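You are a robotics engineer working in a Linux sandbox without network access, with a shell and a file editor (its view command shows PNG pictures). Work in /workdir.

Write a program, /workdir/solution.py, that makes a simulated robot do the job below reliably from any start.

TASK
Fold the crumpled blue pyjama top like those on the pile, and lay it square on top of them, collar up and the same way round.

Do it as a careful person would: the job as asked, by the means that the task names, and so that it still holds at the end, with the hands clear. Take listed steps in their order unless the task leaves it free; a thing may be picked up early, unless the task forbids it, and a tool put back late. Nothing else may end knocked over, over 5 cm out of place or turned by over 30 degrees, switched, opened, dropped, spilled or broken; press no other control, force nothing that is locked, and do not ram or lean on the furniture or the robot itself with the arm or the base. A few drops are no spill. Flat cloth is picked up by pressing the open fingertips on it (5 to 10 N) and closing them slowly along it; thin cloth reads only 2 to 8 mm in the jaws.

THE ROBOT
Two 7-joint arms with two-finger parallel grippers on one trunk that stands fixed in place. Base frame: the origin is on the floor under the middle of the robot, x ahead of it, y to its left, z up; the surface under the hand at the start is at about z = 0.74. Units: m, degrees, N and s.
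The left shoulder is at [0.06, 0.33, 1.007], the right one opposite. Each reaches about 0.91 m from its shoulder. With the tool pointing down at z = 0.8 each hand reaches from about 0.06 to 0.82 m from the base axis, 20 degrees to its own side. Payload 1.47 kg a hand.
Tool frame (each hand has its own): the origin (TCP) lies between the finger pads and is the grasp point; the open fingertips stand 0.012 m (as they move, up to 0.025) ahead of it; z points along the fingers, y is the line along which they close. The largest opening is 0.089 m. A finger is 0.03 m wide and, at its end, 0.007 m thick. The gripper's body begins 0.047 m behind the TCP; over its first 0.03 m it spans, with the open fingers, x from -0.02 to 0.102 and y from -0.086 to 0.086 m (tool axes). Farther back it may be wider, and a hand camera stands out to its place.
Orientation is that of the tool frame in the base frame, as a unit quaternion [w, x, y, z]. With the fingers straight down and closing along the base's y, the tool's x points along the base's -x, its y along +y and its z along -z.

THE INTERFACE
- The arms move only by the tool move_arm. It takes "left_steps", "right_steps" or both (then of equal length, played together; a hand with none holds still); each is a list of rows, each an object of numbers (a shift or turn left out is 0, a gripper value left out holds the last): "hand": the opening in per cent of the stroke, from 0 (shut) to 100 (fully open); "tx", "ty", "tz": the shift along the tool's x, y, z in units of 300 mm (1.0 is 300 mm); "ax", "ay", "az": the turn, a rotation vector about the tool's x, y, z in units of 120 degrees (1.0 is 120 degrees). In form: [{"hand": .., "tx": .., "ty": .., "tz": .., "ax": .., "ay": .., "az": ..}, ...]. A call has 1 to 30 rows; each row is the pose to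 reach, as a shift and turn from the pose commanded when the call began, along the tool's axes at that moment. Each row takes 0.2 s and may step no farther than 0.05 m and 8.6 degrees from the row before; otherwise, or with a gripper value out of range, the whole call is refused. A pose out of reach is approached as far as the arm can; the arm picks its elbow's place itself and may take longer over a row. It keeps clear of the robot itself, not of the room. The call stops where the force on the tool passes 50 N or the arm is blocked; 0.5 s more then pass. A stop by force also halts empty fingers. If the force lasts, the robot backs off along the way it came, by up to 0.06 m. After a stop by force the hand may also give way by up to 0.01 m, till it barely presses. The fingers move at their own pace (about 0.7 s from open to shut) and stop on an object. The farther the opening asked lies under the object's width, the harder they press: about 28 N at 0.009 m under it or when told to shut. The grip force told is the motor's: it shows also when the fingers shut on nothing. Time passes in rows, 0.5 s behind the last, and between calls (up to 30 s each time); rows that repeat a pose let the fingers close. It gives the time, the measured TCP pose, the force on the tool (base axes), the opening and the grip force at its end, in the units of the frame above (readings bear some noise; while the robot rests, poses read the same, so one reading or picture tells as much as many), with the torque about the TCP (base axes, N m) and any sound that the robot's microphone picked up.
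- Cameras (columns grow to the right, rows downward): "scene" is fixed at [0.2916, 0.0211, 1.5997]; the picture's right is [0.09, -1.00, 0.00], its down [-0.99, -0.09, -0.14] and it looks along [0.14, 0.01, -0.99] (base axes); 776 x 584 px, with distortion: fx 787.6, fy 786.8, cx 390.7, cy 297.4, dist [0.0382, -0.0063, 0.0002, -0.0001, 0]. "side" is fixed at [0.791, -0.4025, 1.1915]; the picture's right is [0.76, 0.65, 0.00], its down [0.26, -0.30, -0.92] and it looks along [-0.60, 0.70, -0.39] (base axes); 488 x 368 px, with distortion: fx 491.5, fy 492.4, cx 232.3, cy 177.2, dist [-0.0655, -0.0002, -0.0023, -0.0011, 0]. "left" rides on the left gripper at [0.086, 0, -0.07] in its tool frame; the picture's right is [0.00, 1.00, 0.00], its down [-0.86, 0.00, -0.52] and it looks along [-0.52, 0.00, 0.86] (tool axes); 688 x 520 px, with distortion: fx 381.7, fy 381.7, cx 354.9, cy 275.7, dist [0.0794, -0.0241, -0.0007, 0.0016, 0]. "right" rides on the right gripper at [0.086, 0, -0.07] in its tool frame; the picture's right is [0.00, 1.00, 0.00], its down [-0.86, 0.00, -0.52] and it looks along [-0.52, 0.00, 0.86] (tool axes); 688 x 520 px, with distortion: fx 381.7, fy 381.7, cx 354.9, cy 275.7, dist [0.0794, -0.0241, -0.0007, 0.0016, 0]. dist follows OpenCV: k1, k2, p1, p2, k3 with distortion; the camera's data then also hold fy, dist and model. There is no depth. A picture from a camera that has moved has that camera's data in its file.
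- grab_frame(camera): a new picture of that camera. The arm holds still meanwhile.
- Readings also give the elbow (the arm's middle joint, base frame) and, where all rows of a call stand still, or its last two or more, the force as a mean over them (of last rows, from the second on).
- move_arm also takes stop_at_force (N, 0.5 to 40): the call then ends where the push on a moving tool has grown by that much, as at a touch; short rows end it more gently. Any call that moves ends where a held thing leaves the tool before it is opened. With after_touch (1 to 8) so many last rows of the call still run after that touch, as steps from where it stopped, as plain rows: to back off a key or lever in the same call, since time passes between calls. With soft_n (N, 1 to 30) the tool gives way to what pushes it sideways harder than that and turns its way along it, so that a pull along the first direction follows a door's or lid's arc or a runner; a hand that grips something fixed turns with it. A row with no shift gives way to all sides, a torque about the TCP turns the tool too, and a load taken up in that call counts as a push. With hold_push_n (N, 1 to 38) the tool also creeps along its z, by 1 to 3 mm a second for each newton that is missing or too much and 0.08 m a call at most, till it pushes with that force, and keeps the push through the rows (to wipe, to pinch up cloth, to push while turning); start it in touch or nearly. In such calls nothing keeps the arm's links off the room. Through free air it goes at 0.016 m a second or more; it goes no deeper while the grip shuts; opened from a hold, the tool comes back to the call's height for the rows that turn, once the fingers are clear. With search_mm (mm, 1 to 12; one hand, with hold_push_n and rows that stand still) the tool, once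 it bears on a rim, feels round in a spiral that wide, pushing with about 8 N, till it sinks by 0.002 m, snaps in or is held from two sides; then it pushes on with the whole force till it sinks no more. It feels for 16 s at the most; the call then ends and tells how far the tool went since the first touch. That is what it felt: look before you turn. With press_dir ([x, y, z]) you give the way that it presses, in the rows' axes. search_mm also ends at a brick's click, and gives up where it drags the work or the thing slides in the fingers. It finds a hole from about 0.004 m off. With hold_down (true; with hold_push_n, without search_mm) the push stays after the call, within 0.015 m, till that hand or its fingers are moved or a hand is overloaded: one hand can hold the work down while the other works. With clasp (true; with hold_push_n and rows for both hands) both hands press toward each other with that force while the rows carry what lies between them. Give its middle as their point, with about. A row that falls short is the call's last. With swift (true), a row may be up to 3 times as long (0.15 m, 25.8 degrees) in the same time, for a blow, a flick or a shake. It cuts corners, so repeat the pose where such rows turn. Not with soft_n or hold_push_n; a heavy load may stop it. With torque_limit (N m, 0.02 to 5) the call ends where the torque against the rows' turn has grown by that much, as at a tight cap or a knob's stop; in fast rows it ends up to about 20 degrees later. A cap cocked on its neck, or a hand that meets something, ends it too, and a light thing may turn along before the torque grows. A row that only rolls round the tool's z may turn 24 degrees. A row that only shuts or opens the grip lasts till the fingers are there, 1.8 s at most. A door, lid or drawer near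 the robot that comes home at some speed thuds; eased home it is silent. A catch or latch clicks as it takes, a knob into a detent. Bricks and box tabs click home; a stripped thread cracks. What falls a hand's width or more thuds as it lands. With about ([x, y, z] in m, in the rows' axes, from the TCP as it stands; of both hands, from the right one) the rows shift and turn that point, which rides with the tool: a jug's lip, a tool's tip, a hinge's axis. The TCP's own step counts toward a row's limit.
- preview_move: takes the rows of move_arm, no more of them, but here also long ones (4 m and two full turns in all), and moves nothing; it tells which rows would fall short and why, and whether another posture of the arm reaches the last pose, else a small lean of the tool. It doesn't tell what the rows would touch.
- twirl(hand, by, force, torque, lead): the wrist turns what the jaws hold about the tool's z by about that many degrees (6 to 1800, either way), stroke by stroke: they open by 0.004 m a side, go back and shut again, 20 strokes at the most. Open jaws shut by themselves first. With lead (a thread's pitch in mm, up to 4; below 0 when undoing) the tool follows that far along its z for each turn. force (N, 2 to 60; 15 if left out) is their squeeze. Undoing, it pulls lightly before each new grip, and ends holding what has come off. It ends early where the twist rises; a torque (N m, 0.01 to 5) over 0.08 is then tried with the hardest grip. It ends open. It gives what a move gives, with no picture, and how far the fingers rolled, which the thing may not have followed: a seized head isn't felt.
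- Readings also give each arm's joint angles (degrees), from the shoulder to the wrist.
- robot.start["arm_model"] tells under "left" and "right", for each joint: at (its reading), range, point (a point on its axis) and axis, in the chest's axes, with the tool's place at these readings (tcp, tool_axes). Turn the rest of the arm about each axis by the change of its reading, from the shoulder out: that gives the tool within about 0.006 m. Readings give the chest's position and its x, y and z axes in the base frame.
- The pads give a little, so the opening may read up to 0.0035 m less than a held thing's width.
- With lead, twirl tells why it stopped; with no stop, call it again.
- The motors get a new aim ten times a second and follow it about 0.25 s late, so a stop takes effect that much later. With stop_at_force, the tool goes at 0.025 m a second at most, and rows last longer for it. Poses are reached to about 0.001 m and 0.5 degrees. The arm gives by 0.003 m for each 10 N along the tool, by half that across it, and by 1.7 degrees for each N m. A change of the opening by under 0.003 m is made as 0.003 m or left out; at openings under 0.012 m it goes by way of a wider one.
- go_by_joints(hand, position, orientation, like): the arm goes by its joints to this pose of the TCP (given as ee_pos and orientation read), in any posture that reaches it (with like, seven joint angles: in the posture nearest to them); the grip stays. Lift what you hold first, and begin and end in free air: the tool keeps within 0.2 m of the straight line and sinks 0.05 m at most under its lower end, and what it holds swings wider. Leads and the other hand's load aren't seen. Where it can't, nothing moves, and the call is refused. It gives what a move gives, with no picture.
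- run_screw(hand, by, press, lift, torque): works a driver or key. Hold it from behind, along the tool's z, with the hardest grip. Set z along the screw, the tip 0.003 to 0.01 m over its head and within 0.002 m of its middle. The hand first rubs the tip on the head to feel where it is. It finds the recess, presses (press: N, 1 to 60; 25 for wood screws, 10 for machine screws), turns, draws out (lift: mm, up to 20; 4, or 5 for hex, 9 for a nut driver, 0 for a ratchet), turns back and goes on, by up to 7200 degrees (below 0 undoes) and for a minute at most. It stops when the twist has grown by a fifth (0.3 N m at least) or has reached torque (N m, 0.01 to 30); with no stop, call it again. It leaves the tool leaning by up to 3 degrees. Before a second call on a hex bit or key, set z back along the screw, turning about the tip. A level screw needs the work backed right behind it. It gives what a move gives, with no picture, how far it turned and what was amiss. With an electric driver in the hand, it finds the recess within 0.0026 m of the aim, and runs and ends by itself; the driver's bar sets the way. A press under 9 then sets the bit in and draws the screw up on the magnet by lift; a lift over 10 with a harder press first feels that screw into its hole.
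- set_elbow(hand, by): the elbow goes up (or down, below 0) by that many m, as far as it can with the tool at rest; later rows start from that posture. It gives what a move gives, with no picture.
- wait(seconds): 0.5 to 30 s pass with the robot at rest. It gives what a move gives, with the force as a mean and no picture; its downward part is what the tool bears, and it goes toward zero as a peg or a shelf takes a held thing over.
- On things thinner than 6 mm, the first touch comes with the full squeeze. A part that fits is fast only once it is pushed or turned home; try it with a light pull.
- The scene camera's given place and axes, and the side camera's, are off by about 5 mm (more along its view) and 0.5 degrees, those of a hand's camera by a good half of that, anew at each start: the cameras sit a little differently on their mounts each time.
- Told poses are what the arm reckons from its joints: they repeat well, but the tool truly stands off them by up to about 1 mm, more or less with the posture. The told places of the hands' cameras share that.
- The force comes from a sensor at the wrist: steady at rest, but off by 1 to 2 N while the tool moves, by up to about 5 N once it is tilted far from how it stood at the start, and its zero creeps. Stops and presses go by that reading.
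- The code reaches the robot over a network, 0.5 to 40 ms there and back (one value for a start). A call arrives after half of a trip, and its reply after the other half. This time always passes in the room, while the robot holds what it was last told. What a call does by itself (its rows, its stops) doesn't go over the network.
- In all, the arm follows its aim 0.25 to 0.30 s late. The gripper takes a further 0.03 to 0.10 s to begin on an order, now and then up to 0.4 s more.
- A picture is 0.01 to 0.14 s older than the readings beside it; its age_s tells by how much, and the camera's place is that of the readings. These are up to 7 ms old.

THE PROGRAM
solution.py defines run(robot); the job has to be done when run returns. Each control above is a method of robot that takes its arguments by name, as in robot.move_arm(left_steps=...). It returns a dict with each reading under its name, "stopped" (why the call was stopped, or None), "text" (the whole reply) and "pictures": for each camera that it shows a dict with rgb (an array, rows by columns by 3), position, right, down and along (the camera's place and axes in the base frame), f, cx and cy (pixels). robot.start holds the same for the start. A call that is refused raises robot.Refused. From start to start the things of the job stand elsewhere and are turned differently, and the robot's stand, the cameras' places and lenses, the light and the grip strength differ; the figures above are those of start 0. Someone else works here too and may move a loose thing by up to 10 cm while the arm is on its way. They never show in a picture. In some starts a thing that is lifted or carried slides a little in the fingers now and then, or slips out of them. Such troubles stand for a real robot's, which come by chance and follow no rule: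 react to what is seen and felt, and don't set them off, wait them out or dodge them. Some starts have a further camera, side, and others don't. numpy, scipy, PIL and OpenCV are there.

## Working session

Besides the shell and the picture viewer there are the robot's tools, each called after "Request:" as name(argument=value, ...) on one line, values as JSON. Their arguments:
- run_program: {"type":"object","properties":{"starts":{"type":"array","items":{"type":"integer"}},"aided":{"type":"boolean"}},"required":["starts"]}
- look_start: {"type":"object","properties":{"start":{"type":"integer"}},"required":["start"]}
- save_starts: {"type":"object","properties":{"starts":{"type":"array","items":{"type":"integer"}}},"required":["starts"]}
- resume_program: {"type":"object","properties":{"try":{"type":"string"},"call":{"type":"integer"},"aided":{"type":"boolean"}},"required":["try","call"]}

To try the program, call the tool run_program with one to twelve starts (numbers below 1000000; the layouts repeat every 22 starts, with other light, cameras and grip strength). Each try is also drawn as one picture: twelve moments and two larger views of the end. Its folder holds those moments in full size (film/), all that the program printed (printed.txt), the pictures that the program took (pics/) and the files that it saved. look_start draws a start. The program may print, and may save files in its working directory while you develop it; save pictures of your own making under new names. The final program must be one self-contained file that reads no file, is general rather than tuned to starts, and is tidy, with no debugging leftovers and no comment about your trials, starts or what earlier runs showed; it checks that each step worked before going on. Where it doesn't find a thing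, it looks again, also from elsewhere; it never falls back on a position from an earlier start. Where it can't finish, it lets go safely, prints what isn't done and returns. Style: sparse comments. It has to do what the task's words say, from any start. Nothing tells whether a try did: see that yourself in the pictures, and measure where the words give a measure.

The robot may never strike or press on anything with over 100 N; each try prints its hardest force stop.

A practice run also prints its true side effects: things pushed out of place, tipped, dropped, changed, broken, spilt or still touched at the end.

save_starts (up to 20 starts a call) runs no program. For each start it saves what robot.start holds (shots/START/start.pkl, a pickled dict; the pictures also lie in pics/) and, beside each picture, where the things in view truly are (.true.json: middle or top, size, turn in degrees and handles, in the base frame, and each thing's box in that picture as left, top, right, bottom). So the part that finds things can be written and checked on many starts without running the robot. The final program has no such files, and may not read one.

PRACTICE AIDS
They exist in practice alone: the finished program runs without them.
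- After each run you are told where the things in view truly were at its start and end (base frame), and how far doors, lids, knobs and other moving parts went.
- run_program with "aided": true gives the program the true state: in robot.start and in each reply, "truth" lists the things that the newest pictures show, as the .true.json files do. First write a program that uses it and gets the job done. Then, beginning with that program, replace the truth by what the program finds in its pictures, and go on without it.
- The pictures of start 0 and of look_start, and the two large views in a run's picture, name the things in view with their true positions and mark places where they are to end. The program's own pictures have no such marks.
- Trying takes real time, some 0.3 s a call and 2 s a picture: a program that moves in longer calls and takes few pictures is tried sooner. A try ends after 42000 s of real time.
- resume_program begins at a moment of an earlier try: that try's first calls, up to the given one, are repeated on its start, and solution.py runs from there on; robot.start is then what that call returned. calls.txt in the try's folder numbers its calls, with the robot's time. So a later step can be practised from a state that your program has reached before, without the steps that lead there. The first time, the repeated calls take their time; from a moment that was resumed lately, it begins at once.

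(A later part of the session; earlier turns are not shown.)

View /workdir/view/a.png

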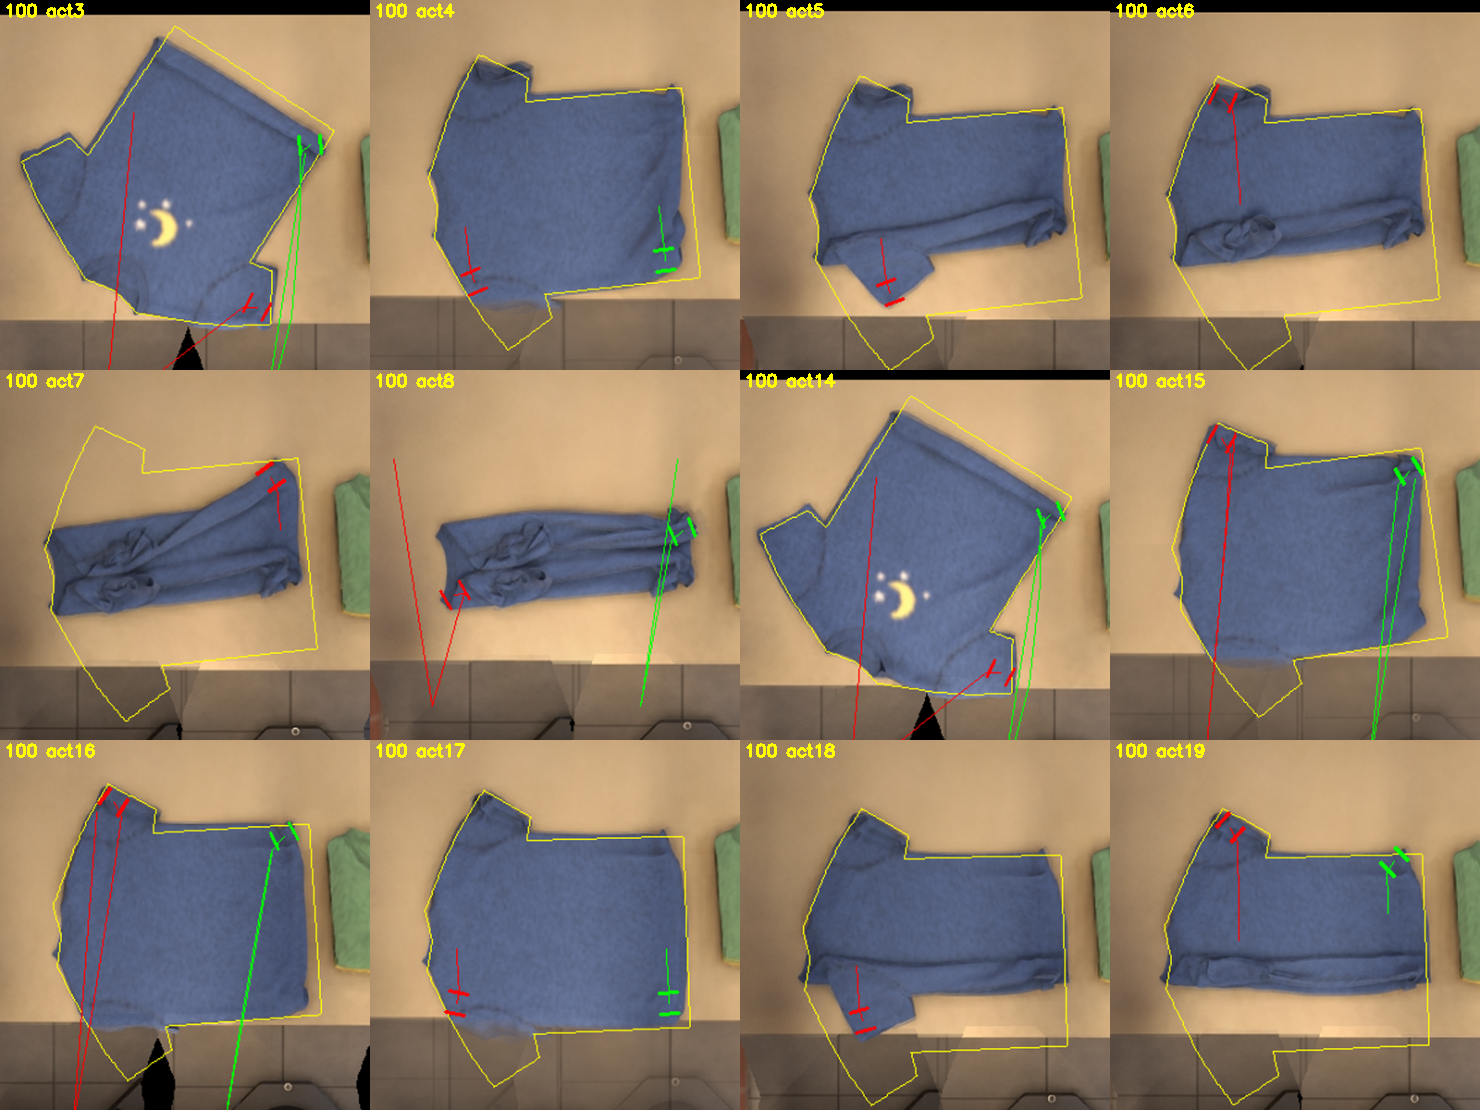

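View /workdir/view/b.png

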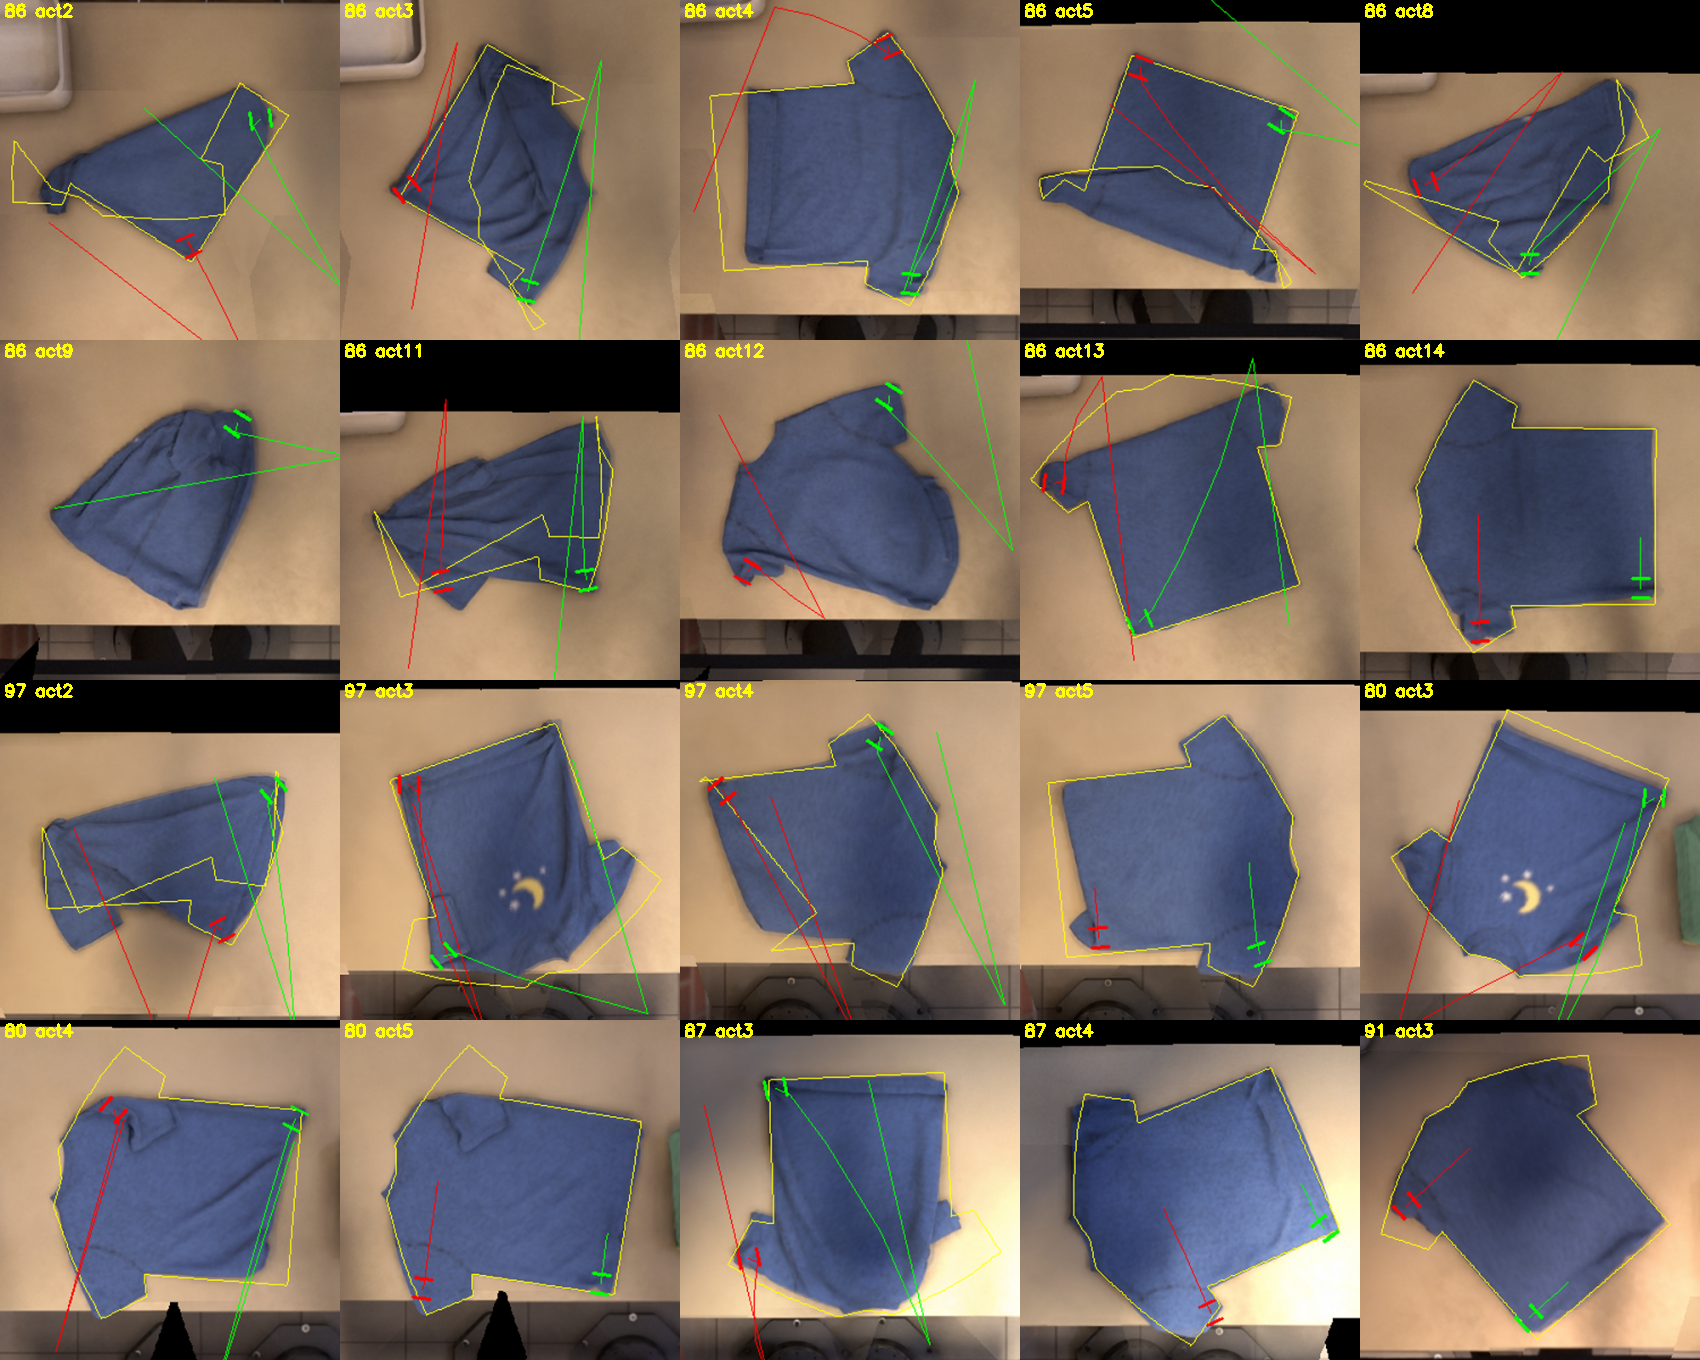

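```bash
cd /workdir; ls; wc -l src/*; cat src/a_head* src/b_arms*
```

```text
__pycache__
build.sh
dev
mock
pics
runs
shots
solution.py
src
src_006
src_007
src_008
src_011
src_015
src_016
src_017
src_018
src_021
start0
view
   69 src/a_head.py
  315 src/b_arms.py
  250 src/c_sight.py
  135 src/d_shirt.py
  203 src/e_eyes.py
  378 src/f_hands.py
  257 src/g_spread.py
   96 src/h_fold.py
  175 src/i_stack.py
   37 src/j_job.py
 1915 total
"""Spread a crumpled top, fold it like those on the pile and lay it on them.

A hand pose is [x, y, z, yaw, lean_x, lean_y]: the place of the shut fingertips,
the heading of the camera's side, and the way the fingers lean (degrees).
"""
import collections
import contextlib
import copy
import dataclasses
import itertools
import math

import cv2
import numpy as np
from scipy import ndimage, stats
from scipy.spatial.transform import Rotation

HANDS = ('left', 'right')
SIDE = {'left': 1, 'right': -1}
TIP = 0.025
STROKE = 0.089
TABLE_HEIGHT = 0.74


class Trouble(Exception):
    """A step failed; the job goes on from a new look."""


class GiveUp(Exception):
    """The job can't be finished."""


def unit(v):
    v = np.asarray(v, float)
    return v / np.maximum(np.linalg.norm(v, axis=-1, keepdims=True), 1e-9)


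def length(v):
    return np.linalg.norm(v, axis=-1)


def across(v):
    return np.stack([-v[..., 1], v[..., 0]], -1)


def heading(v):
    return np.degrees(np.arctan2(v[..., 1], v[..., 0]))


def way(degrees):
    return np.stack([np.cos(np.radians(degrees)), np.sin(np.radians(degrees))], -1)


def dot(a, b):
    return (a * b).sum(-1)


def turned(points, degrees):
    u = way(degrees)
    return points[..., :1] * u + points[..., 1:] * across(u)


def excess(value, scale):
    return (np.maximum(value, 0) / scale) ** 2


def wrap(degrees, period=360):
    return (degrees + period / 2) % period - period / 2


# ---------------------------------------------------------------- arms

UPPER_ARM, FOREARM, WRIST_OFFSET, HAND_LENGTH = 0.298, 0.351, 0.076, 0.272
HAND_BALLS = np.array([[0, 0, -0.025, 0.028], [0, 0.035, -0.09, 0.04], [0, -0.035, -0.09, 0.04],
                       [-0.01, 0, -0.135, 0.06], [0.095, 0, -0.11, 0.028], [0, 0, -0.2, 0.05],
                       [0, 0, -0.27, 0.058]])
ARM_RADII = np.r_[HAND_BALLS[:, 3], 0.072, 0.055, 0.055, 0.06, 0.072, 0.06, 0.08]
YAW_RANGE = 155
ELBOW_ROOM = 0.04


def tool_axes(poses):
    poses = np.atleast_2d(poses)
    lean = Rotation.from_rotvec(np.c_[poses[:, 5], -poses[:, 4], np.zeros(len(poses))], degrees=True)
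    return (lean * Rotation.from_euler('z', poses[:, 3:4], degrees=True)).as_matrix() * [1, -1, -1]


def pose_of(tip, axes, about):
    """The pose with these tool axes whose yaw is nearest to `about`."""
    lean = unit(axes[:2, 2]) * math.degrees(math.acos(min(1.0, -axes[2, 2])))
    yaw = heading((tool_axes(np.r_[tip, 0, lean])[0].T @ axes)[:2, 0] * [1, -1])
    return np.r_[tip, about + wrap(yaw - about), lean]


def lean_axis(poses):
    angle = np.radians(length(poses[:, 4:]))[:, None]
    return np.c_[unit(poses[:, 4:]) * np.sin(angle), -np.cos(angle)]


def shifted(pose, xy=(0.0, 0.0), z=0.0):
    return pose + np.r_[xy, z, 0, 0, 0]


def tip_retreat(gap):
    return 0.013 * (gap / STROKE) ** 2


def overhang(pose, gap):
    """How far the lowest corner of the fingers lies under the pose's point."""
    x, y, z = abs(tool_axes(pose)[0, 2])
    return max(0.008 * x, 0.0155 * x - 0.004 * z) + (gap / 2 + 0.007) * y - tip_retreat(gap) * z


class Arms:
    """Reach, clearance and motion of the two arms."""

    def __init__(self, robot):
        self.robot = robot
        self.state = dict(robot.start)
        self.shoulder = {'left': np.array([0.06, 0.33, 1.007]), 'right': np.array([0.06, -0.33, 1.007])}
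        self.elbow_room = dict.fromkeys(HANDS, ELBOW_ROOM)

    def bearing(self, hand, points):
        return heading(np.asarray(points)[..., :2] - self.shoulder[hand][:2])

    def pose(self, hand):
        w, x, y, z = self.state[hand + '_orientation']
        axes = Rotation.from_quat([x, y, z, w]).as_matrix()
        tip = np.array(self.state[hand + '_ee_pos']) + TIP * axes[:, 2]
        return pose_of(tip, axes, self.bearing(hand, tip) + SIDE[hand] * self.state[hand + '_joint angles'][6])

    def gap(self, hand):
        return self.state[hand + '_finger_gap']

    def force(self, hand):
        return np.array(self.state[hand + '_ft_force'])

    def limb(self, hand, poses):
        """The places of wrist and elbow, with the elbow up."""
        axis, shoulder = lean_axis(poses), self.shoulder[hand]
        flange = poses[:, :3] - HAND_LENGTH * axis
        out = unit((flange - shoulder) * [1, 1, 0])
        wrist = flange - WRIST_OFFSET * unit(out - dot(out, axis)[:, None] * axis)
        span = np.clip(length(wrist - shoulder), 0.1, UPPER_ARM + FOREARM - 1e-3)[:, None]
        chord = unit(wrist - shoulder)
        along = (UPPER_ARM ** 2 - FOREARM ** 2 + span ** 2) / (2 * span)
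        up = unit([0, 0, 1] - chord[:, 2:] * chord)
        return wrist, shoulder + along * chord + np.sqrt(np.maximum(UPPER_ARM ** 2 - along ** 2, 0)) * up

    def extension(self, hand, poses):
        """The wrist's distance from the shoulder, a margin (degrees) from being cramped, and how far the elbow is back."""
        wrist, elbow = self.limb(hand, poses)
        chord = wrist - self.shoulder[hand]
        slopes = [heading(np.c_[-v[:, 2], dot(v[:, :2], unit(chord[:, :2]))]) for v in (wrist - elbow, lean_axis(poses))]
        out, back = (dot(v[:, :2], way(self.bearing(hand, poses))) for v in (chord, self.shoulder[hand] - elbow))
        return length(chord), np.minimum(slopes[0] - slopes[1] - 18, (out - 0.15) * 200), back

    def reaches(self, hand, poses):
        poses = np.atleast_2d(poses)
        span, margin, _ = self.extension(hand, poses)
        return (span < 0.638) & (margin > 0) & (abs(poses[:, 3] - self.bearing(hand, poses)) < YAW_RANGE)

    def strain(self, hand, points, z=None):
        """A rough cost of having the hand at the points; without a height, of pinching there."""
        radius = length(points - self.shoulder[hand][:2])
        most = 0.845 if z is None else np.interp(z, [0.74, 1.0, 1.2, 1.3], [0.86, 0.88, 0.84, 0.78])
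        return (excess(radius - most + 0.16, 0.1) + excess(0.33 - radius, 0.05)
                + (z is None) * excess(radius - 0.785, 0.02) + 50 * ((radius > most) | (points[..., 0] < 0.21)))

    def pair_strain(self, left, right, z=None):
        """A rough cost of having both hands at the points, each beside the other's arm."""
        cost = self.strain('left', left, z) + self.strain('right', right, z)
        for hand, own, other in (('left', left, right), ('right', right, left)):
            arm, apart = unit(own - self.shoulder[hand][:2]), other - own
            beside = np.where(dot(apart, arm) > 0, length(apart), -SIDE[hand] * dot(apart, across(arm)))
            cost = cost + excess(np.minimum(0.25, length(apart)) - beside, 0.05)
        return cost

    def crowding(self, left, right):
        """A rough cost of having the hands close together where they can't lean apart."""
        middle, apart = (left + right) / 2, 0.16 * unit(left - right)
        return sum(excess(length(middle + SIDE[h] * apart - self.shoulder[h][:2]) - 0.69, 0.024) for h in HANDS)

    def leaned(self, hand, poses):
        """The poses, leaning outward or inward as far as the arm's reach needs."""
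        poses = np.array(np.atleast_2d(poses), float)
        outward = way(self.bearing(hand, poses))
        for _ in range(70):
            span, margin, back = self.extension(hand, poses)
            lean = dot(poses[:, 4:], outward)
            far = (span > 0.63) & (lean < np.where(poses[:, 2] > 0.9, 70, 52))
            near = ((margin < 6) | (back > self.elbow_room[hand])) & (span < 0.6) & (lean > -25)
            if not (far | near).any():
                break
            poses[:, 4:] += 1.5 * outward * (far * 1.0 - near)[:, None]
        return poses

    def balls(self, hand, poses):
        poses = np.atleast_2d(poses)
        wrist, elbow = self.limb(hand, poses)
        forearm = wrist[:, None] + np.linspace(0, 1, 5)[:, None] * (elbow - wrist)[:, None]
        upper = elbow[:, None] + np.array([[0.5], [1]]) * (self.shoulder[hand] - elbow)[:, None]
        tool = poses[:, None, :3] + np.einsum('nij,kj->nki', tool_axes(poses), HAND_BALLS[:, :3])
        return np.concatenate([tool, forearm, upper], 1)

    def clearance(self, poses):
        """The least room between the arms; a hand without poses stays where it is."""
        a, b = (self.balls(h, poses[h] if h in poses else self.pose(h)) for h in HANDS)
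        return (length(a[:, :, None] - b[:, None]) - ARM_RADII[:, None] - ARM_RADII).min()

    def splayed(self, keys):
        """The key poses; those of two hands lean away from each other as far as room between the arms needs."""
        keys = {h: np.array(np.atleast_2d(poses)) for h, poses in keys.items()}
        for _ in range(16 * (len(keys) - 1)):
            keys = {h: self.leaned(h, poses) for h, poses in keys.items()}
            apart = self.balls('left', keys['left'])[:, :, None] - self.balls('right', keys['right'])[:, None]
            lacking = np.maximum(0.028 + ARM_RADII[:, None] + ARM_RADII - length(apart), 0)
            if not lacking.any():
                break
            for hand, poses in keys.items():
                poses[:, 4:] -= 1.5 * SIDE[hand] * unit((unit(apart) * lacking[..., None]).sum((1, 2))[:, :2])
        return keys

    def trace(self, keys, begin=None, step=0.045):
        """Poses, row by row, along the straight legs between the key poses."""
        keys = {h: np.vstack([begin[h] if begin else self.pose(h), k]) for h, k in keys.items()}
        count = min(len(k) for k in keys.values())
        ticks = np.linspace(0, count - 1, 16 * (count - 1) + 1)
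        fine = {h: self.leaned(h, np.c_[[np.interp(ticks, range(count), c) for c in k.T]].T)
                for h, k in keys.items()}
        effort = np.zeros(len(ticks) - 1)
        for h, poses in fine.items():
            extra = poses - np.c_[[np.interp(ticks, range(count), c) for c in keys[h].T]].T
            poses -= extra[0] * np.maximum(0, 1 - ticks)[:, None]
            change = np.diff(poses, axis=0)
            turn = np.hypot(change[:, 3], length(change[:, 4:]))
            effort = np.maximum(effort, np.maximum(length(change[:, :3]) / step, turn / 7.5))
        spent = np.r_[0, np.cumsum(effort + 1e-6)]
        marks = np.concatenate([np.linspace(a, b, max(1, math.ceil(b - a - 0.05)) + 1)[1:]
                                for a, b in zip(spent[:-1:16], spent[16::16])])
        return {h: np.c_[[np.interp(marks, spent, c) for c in poses.T]].T for h, poses in fine.items()}

    def feasible(self, rows, idle=None):
        return (all(self.reaches(h, poses).all() for h, poses in rows.items())
                and self.clearance({**(idle or {}), **rows}) > 0.012)

    def play(self, rows, gaps=None, **options):
        """Send poses row by row, with one opening or one for each row."""
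        count = len(next(iter(rows.values())))
        for first in range(0, count, 30):
            steps = {}
            for hand, poses in rows.items():
                now = self.pose(hand)
                axes = tool_axes(now)[0]
                part = np.array(poses[first:first + 30])
                aims = tool_axes(part)
                shifts = (part[:, :3] - TIP * aims[:, :, 2] - now[:3] + TIP * axes[:, 2]) @ axes
                turns = Rotation.from_matrix(axes.T @ aims).as_rotvec(degrees=True)
                values, last = np.c_[shifts / 0.3, turns / 120], np.zeros(6)
                for row in values:
                    change = row - last
                    last += change / max(1, length(change[:3]) * 0.3 / 0.049, length(change[3:]) * 120 / 8.4)
                    row[:] = last
                steps[hand + '_steps'] = [dict(zip(('tx', 'ty', 'tz', 'ax', 'ay', 'az'), row))
                                          for row in values.tolist()]
                if gaps is not None:
                    for row, gap in zip(steps[hand + '_steps'], np.broadcast_to(gaps, count)[first:]):
                        row['hand'] = min(100.0, 100 * float(gap) / STROKE)
            self.state = self.robot.move_arm(**steps, **options)
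            if self.state['stopped'] and 'stop_at_force' not in options:
                raise Trouble(self.state['stopped'])

    def move(self, keys, gaps=None, step=0.045, **options):
        self.play(self.trace(keys, step=step), gaps, **options)

    def travel(self, goals, gaps=None):
        """Move through free air: together, else in turn, if need be by way of the parking places."""
        for hand, keys in goals.items():
            if self.elbow_room[hand] < 0.2 and self.swings_out(hand, keys[0]):
                self.by_joints(hand, self.parked(hand))
        least = min(0.006, self.clearance({}) - 0.003)
        parked = {h: [self.parked(h)] for h in HANDS}
        middle = np.mean([keys[0][:2] for keys in goals.values()], 0)
        above = {h: [shifted(keys[0], z=0.12), *keys] for h, keys in goals.items()}
        apart = {h: [shifted(keys[0], 0.07 * unit(keys[0][:2] - middle), 0.05), *keys] for h, keys in goals.items()}
        for ahead, goal in itertools.product(([], [parked], *([{h: parked[h]}] for h in HANDS)), (goals, above, apart)):
            for order in ([goal], *([{h: goal[h]} for h in hands] for hands in itertools.permutations(goal))):
                at, moves = {h: self.pose(h) for h in HANDS}, []
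                for keys in ahead + order:
                    moves.append(self.trace(keys, at))
                    if self.clearance({**at, **moves[-1]}) <= least:
                        break
                    at.update({h: rows[-1] for h, rows in moves[-1].items()})
                else:
                    for rows in moves:
                        self.play(rows, gaps)
                    return
        raise Trouble('the arms are in each other\'s way')

    def parked(self, hand):
        return np.array([0.46, SIDE[hand] * 0.35, 1.16, 0, 0, 0])

    def swings_out(self, hand, goal):
        """Whether a straight move to the goal may turn the elbow out to the side."""
        outward = SIDE[hand] * (self.bearing(hand, goal) - self.bearing(hand, self.pose(hand)))
        rolled = abs(self.state[hand + '_joint angles'][2])
        return outward + rolled > 25 and self.extension(hand, np.array([goal]))[2][0] > -0.08

    def by_joints(self, hand, pose):
        """Whether the arm has gone to the pose with the elbow up and the wrist far from its limits."""
        pose = self.leaned(hand, pose)[0]
        axes = tool_axes(pose)[0]
        x, y, z, w = Rotation.from_matrix(axes).as_quat().tolist()
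        bearing = float(self.bearing(hand, pose))
        like = [-SIDE[hand] * bearing, -10, 0, 95, 0, 65, SIDE[hand] * float(pose[3] - bearing)]
        try:
            self.state = self.robot.go_by_joints(hand=hand, position=(pose[:3] - TIP * axes[:, 2]).tolist(),
                                                 orientation=[w, x, y, z], like=like)
        except self.robot.Refused:
            return False
        return True

    def unwind(self, hand, pose):
        if not self.by_joints(hand, pose):
            self.travel({hand: [pose]})

    def wound_up(self, hand):
        """Whether the elbow has strayed far from the upright plane, or the upper arm is rolled over."""
        elbow = self.limb(hand, self.pose(hand)[None])[1][0]
        return abs(self.state[hand + '_joint angles'][2]) > 60 or length(elbow - self.state[hand + '_elbow']) > 0.15

    def straighten(self, hand):
        """Give the shoulder's joints room to either side; the hand ends where it is."""
        pose = self.pose(hand)
        if self.wound_up(hand):
            self.unwind(hand, self.parked(hand))
            self.travel({hand: [pose]})
        if abs(self.state[hand + '_joint angles'][2]) > 22:
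            self.unwind(hand, pose)

    def grip_choices(self, hand, spot, z, goal, turn=0.0):
        """Poses for a pinch at the spot with their costs, cheapest first; the hand goes on to the goal, turning."""
        bearing = self.bearing(hand, spot.point)
        yaws = heading(spot.closing) + 90 + np.arange(-450, 450, 15.0)
        yaw, pitch, roll = (g.ravel() for g in np.meshgrid(
            yaws[abs(yaws - bearing) < YAW_RANGE - 4], np.arange(-25, 41, 5.0), np.unique([0, spot.roll / 2, spot.roll])))
        jaws = across(way(yaw))
        lean = way(yaw) * pitch[:, None] + jaws * (roll * (jaws @ spot.inward))[:, None]
        poses = np.c_[np.tile([*spot.point, z], (len(yaw), 1)), yaw, lean]
        twist = abs(yaw + turn - self.bearing(hand, goal))
        cost = (spot.care * (wrap(yaw - heading(spot.closing) - 90, 180) / 30) ** 2 + ((spot.roll - roll) / 20) ** 2
                + ((pitch - way(yaw) @ spot.lean) / 28) ** 2 + excess(abs(pitch) - 25, 6)
                + 0.3 * ((yaw - bearing) / 90) ** 2 + 0.3 * (twist / 90) ** 2 + excess(twist - YAW_RANGE + 8, 12))
        good = self.reaches(hand, poses) & self.reaches(hand, shifted(poses, z=0.05))
        order = np.argsort(cost[good])
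        return poses[good][order], cost[good][order]

    def grips(self, choices, limit=6):
        """The cheapest unlike sets of pinch poses, with their costs, that keep the hands apart."""
        if not all(len(cost) for _, cost in choices.values()):
            return []
        if len(choices) == 1:
            (hand, (poses, cost)), = choices.items()
            ranked = ((c, {hand: p}) for p, c in zip(poses, cost))
        else:
            ranked = self.grip_pairs(*choices['left'], *choices['right'])
        found = []
        for cost, poses in ranked:
            if all(max(abs(poses[h][3:] - other[h][3:]).max() for h in poses) > 19 for _, other in found):
                found.append((cost, poses))
                if len(found) == limit:
                    break
        return found

    def grip_pairs(self, left, left_cost, right, right_cost):
        a, b = self.balls('left', left[:160]), self.balls('right', right[:160])
        total = left_cost[:160, None] + right_cost[:160]
        order = np.argsort(total, axis=None)
        for batch in np.array_split(order, max(1, len(order) // 500)):
            i, j = np.unravel_index(batch, total.shape)
            room = (length(a[i][:, :, None] - b[j][:, None]) - ARM_RADII[:, None] - ARM_RADII).min((1, 2))
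            for k in np.flatnonzero(room > 0.02):
                yield total[i[k], j[k]], {'left': left[i[k]], 'right': right[j[k]]}
```

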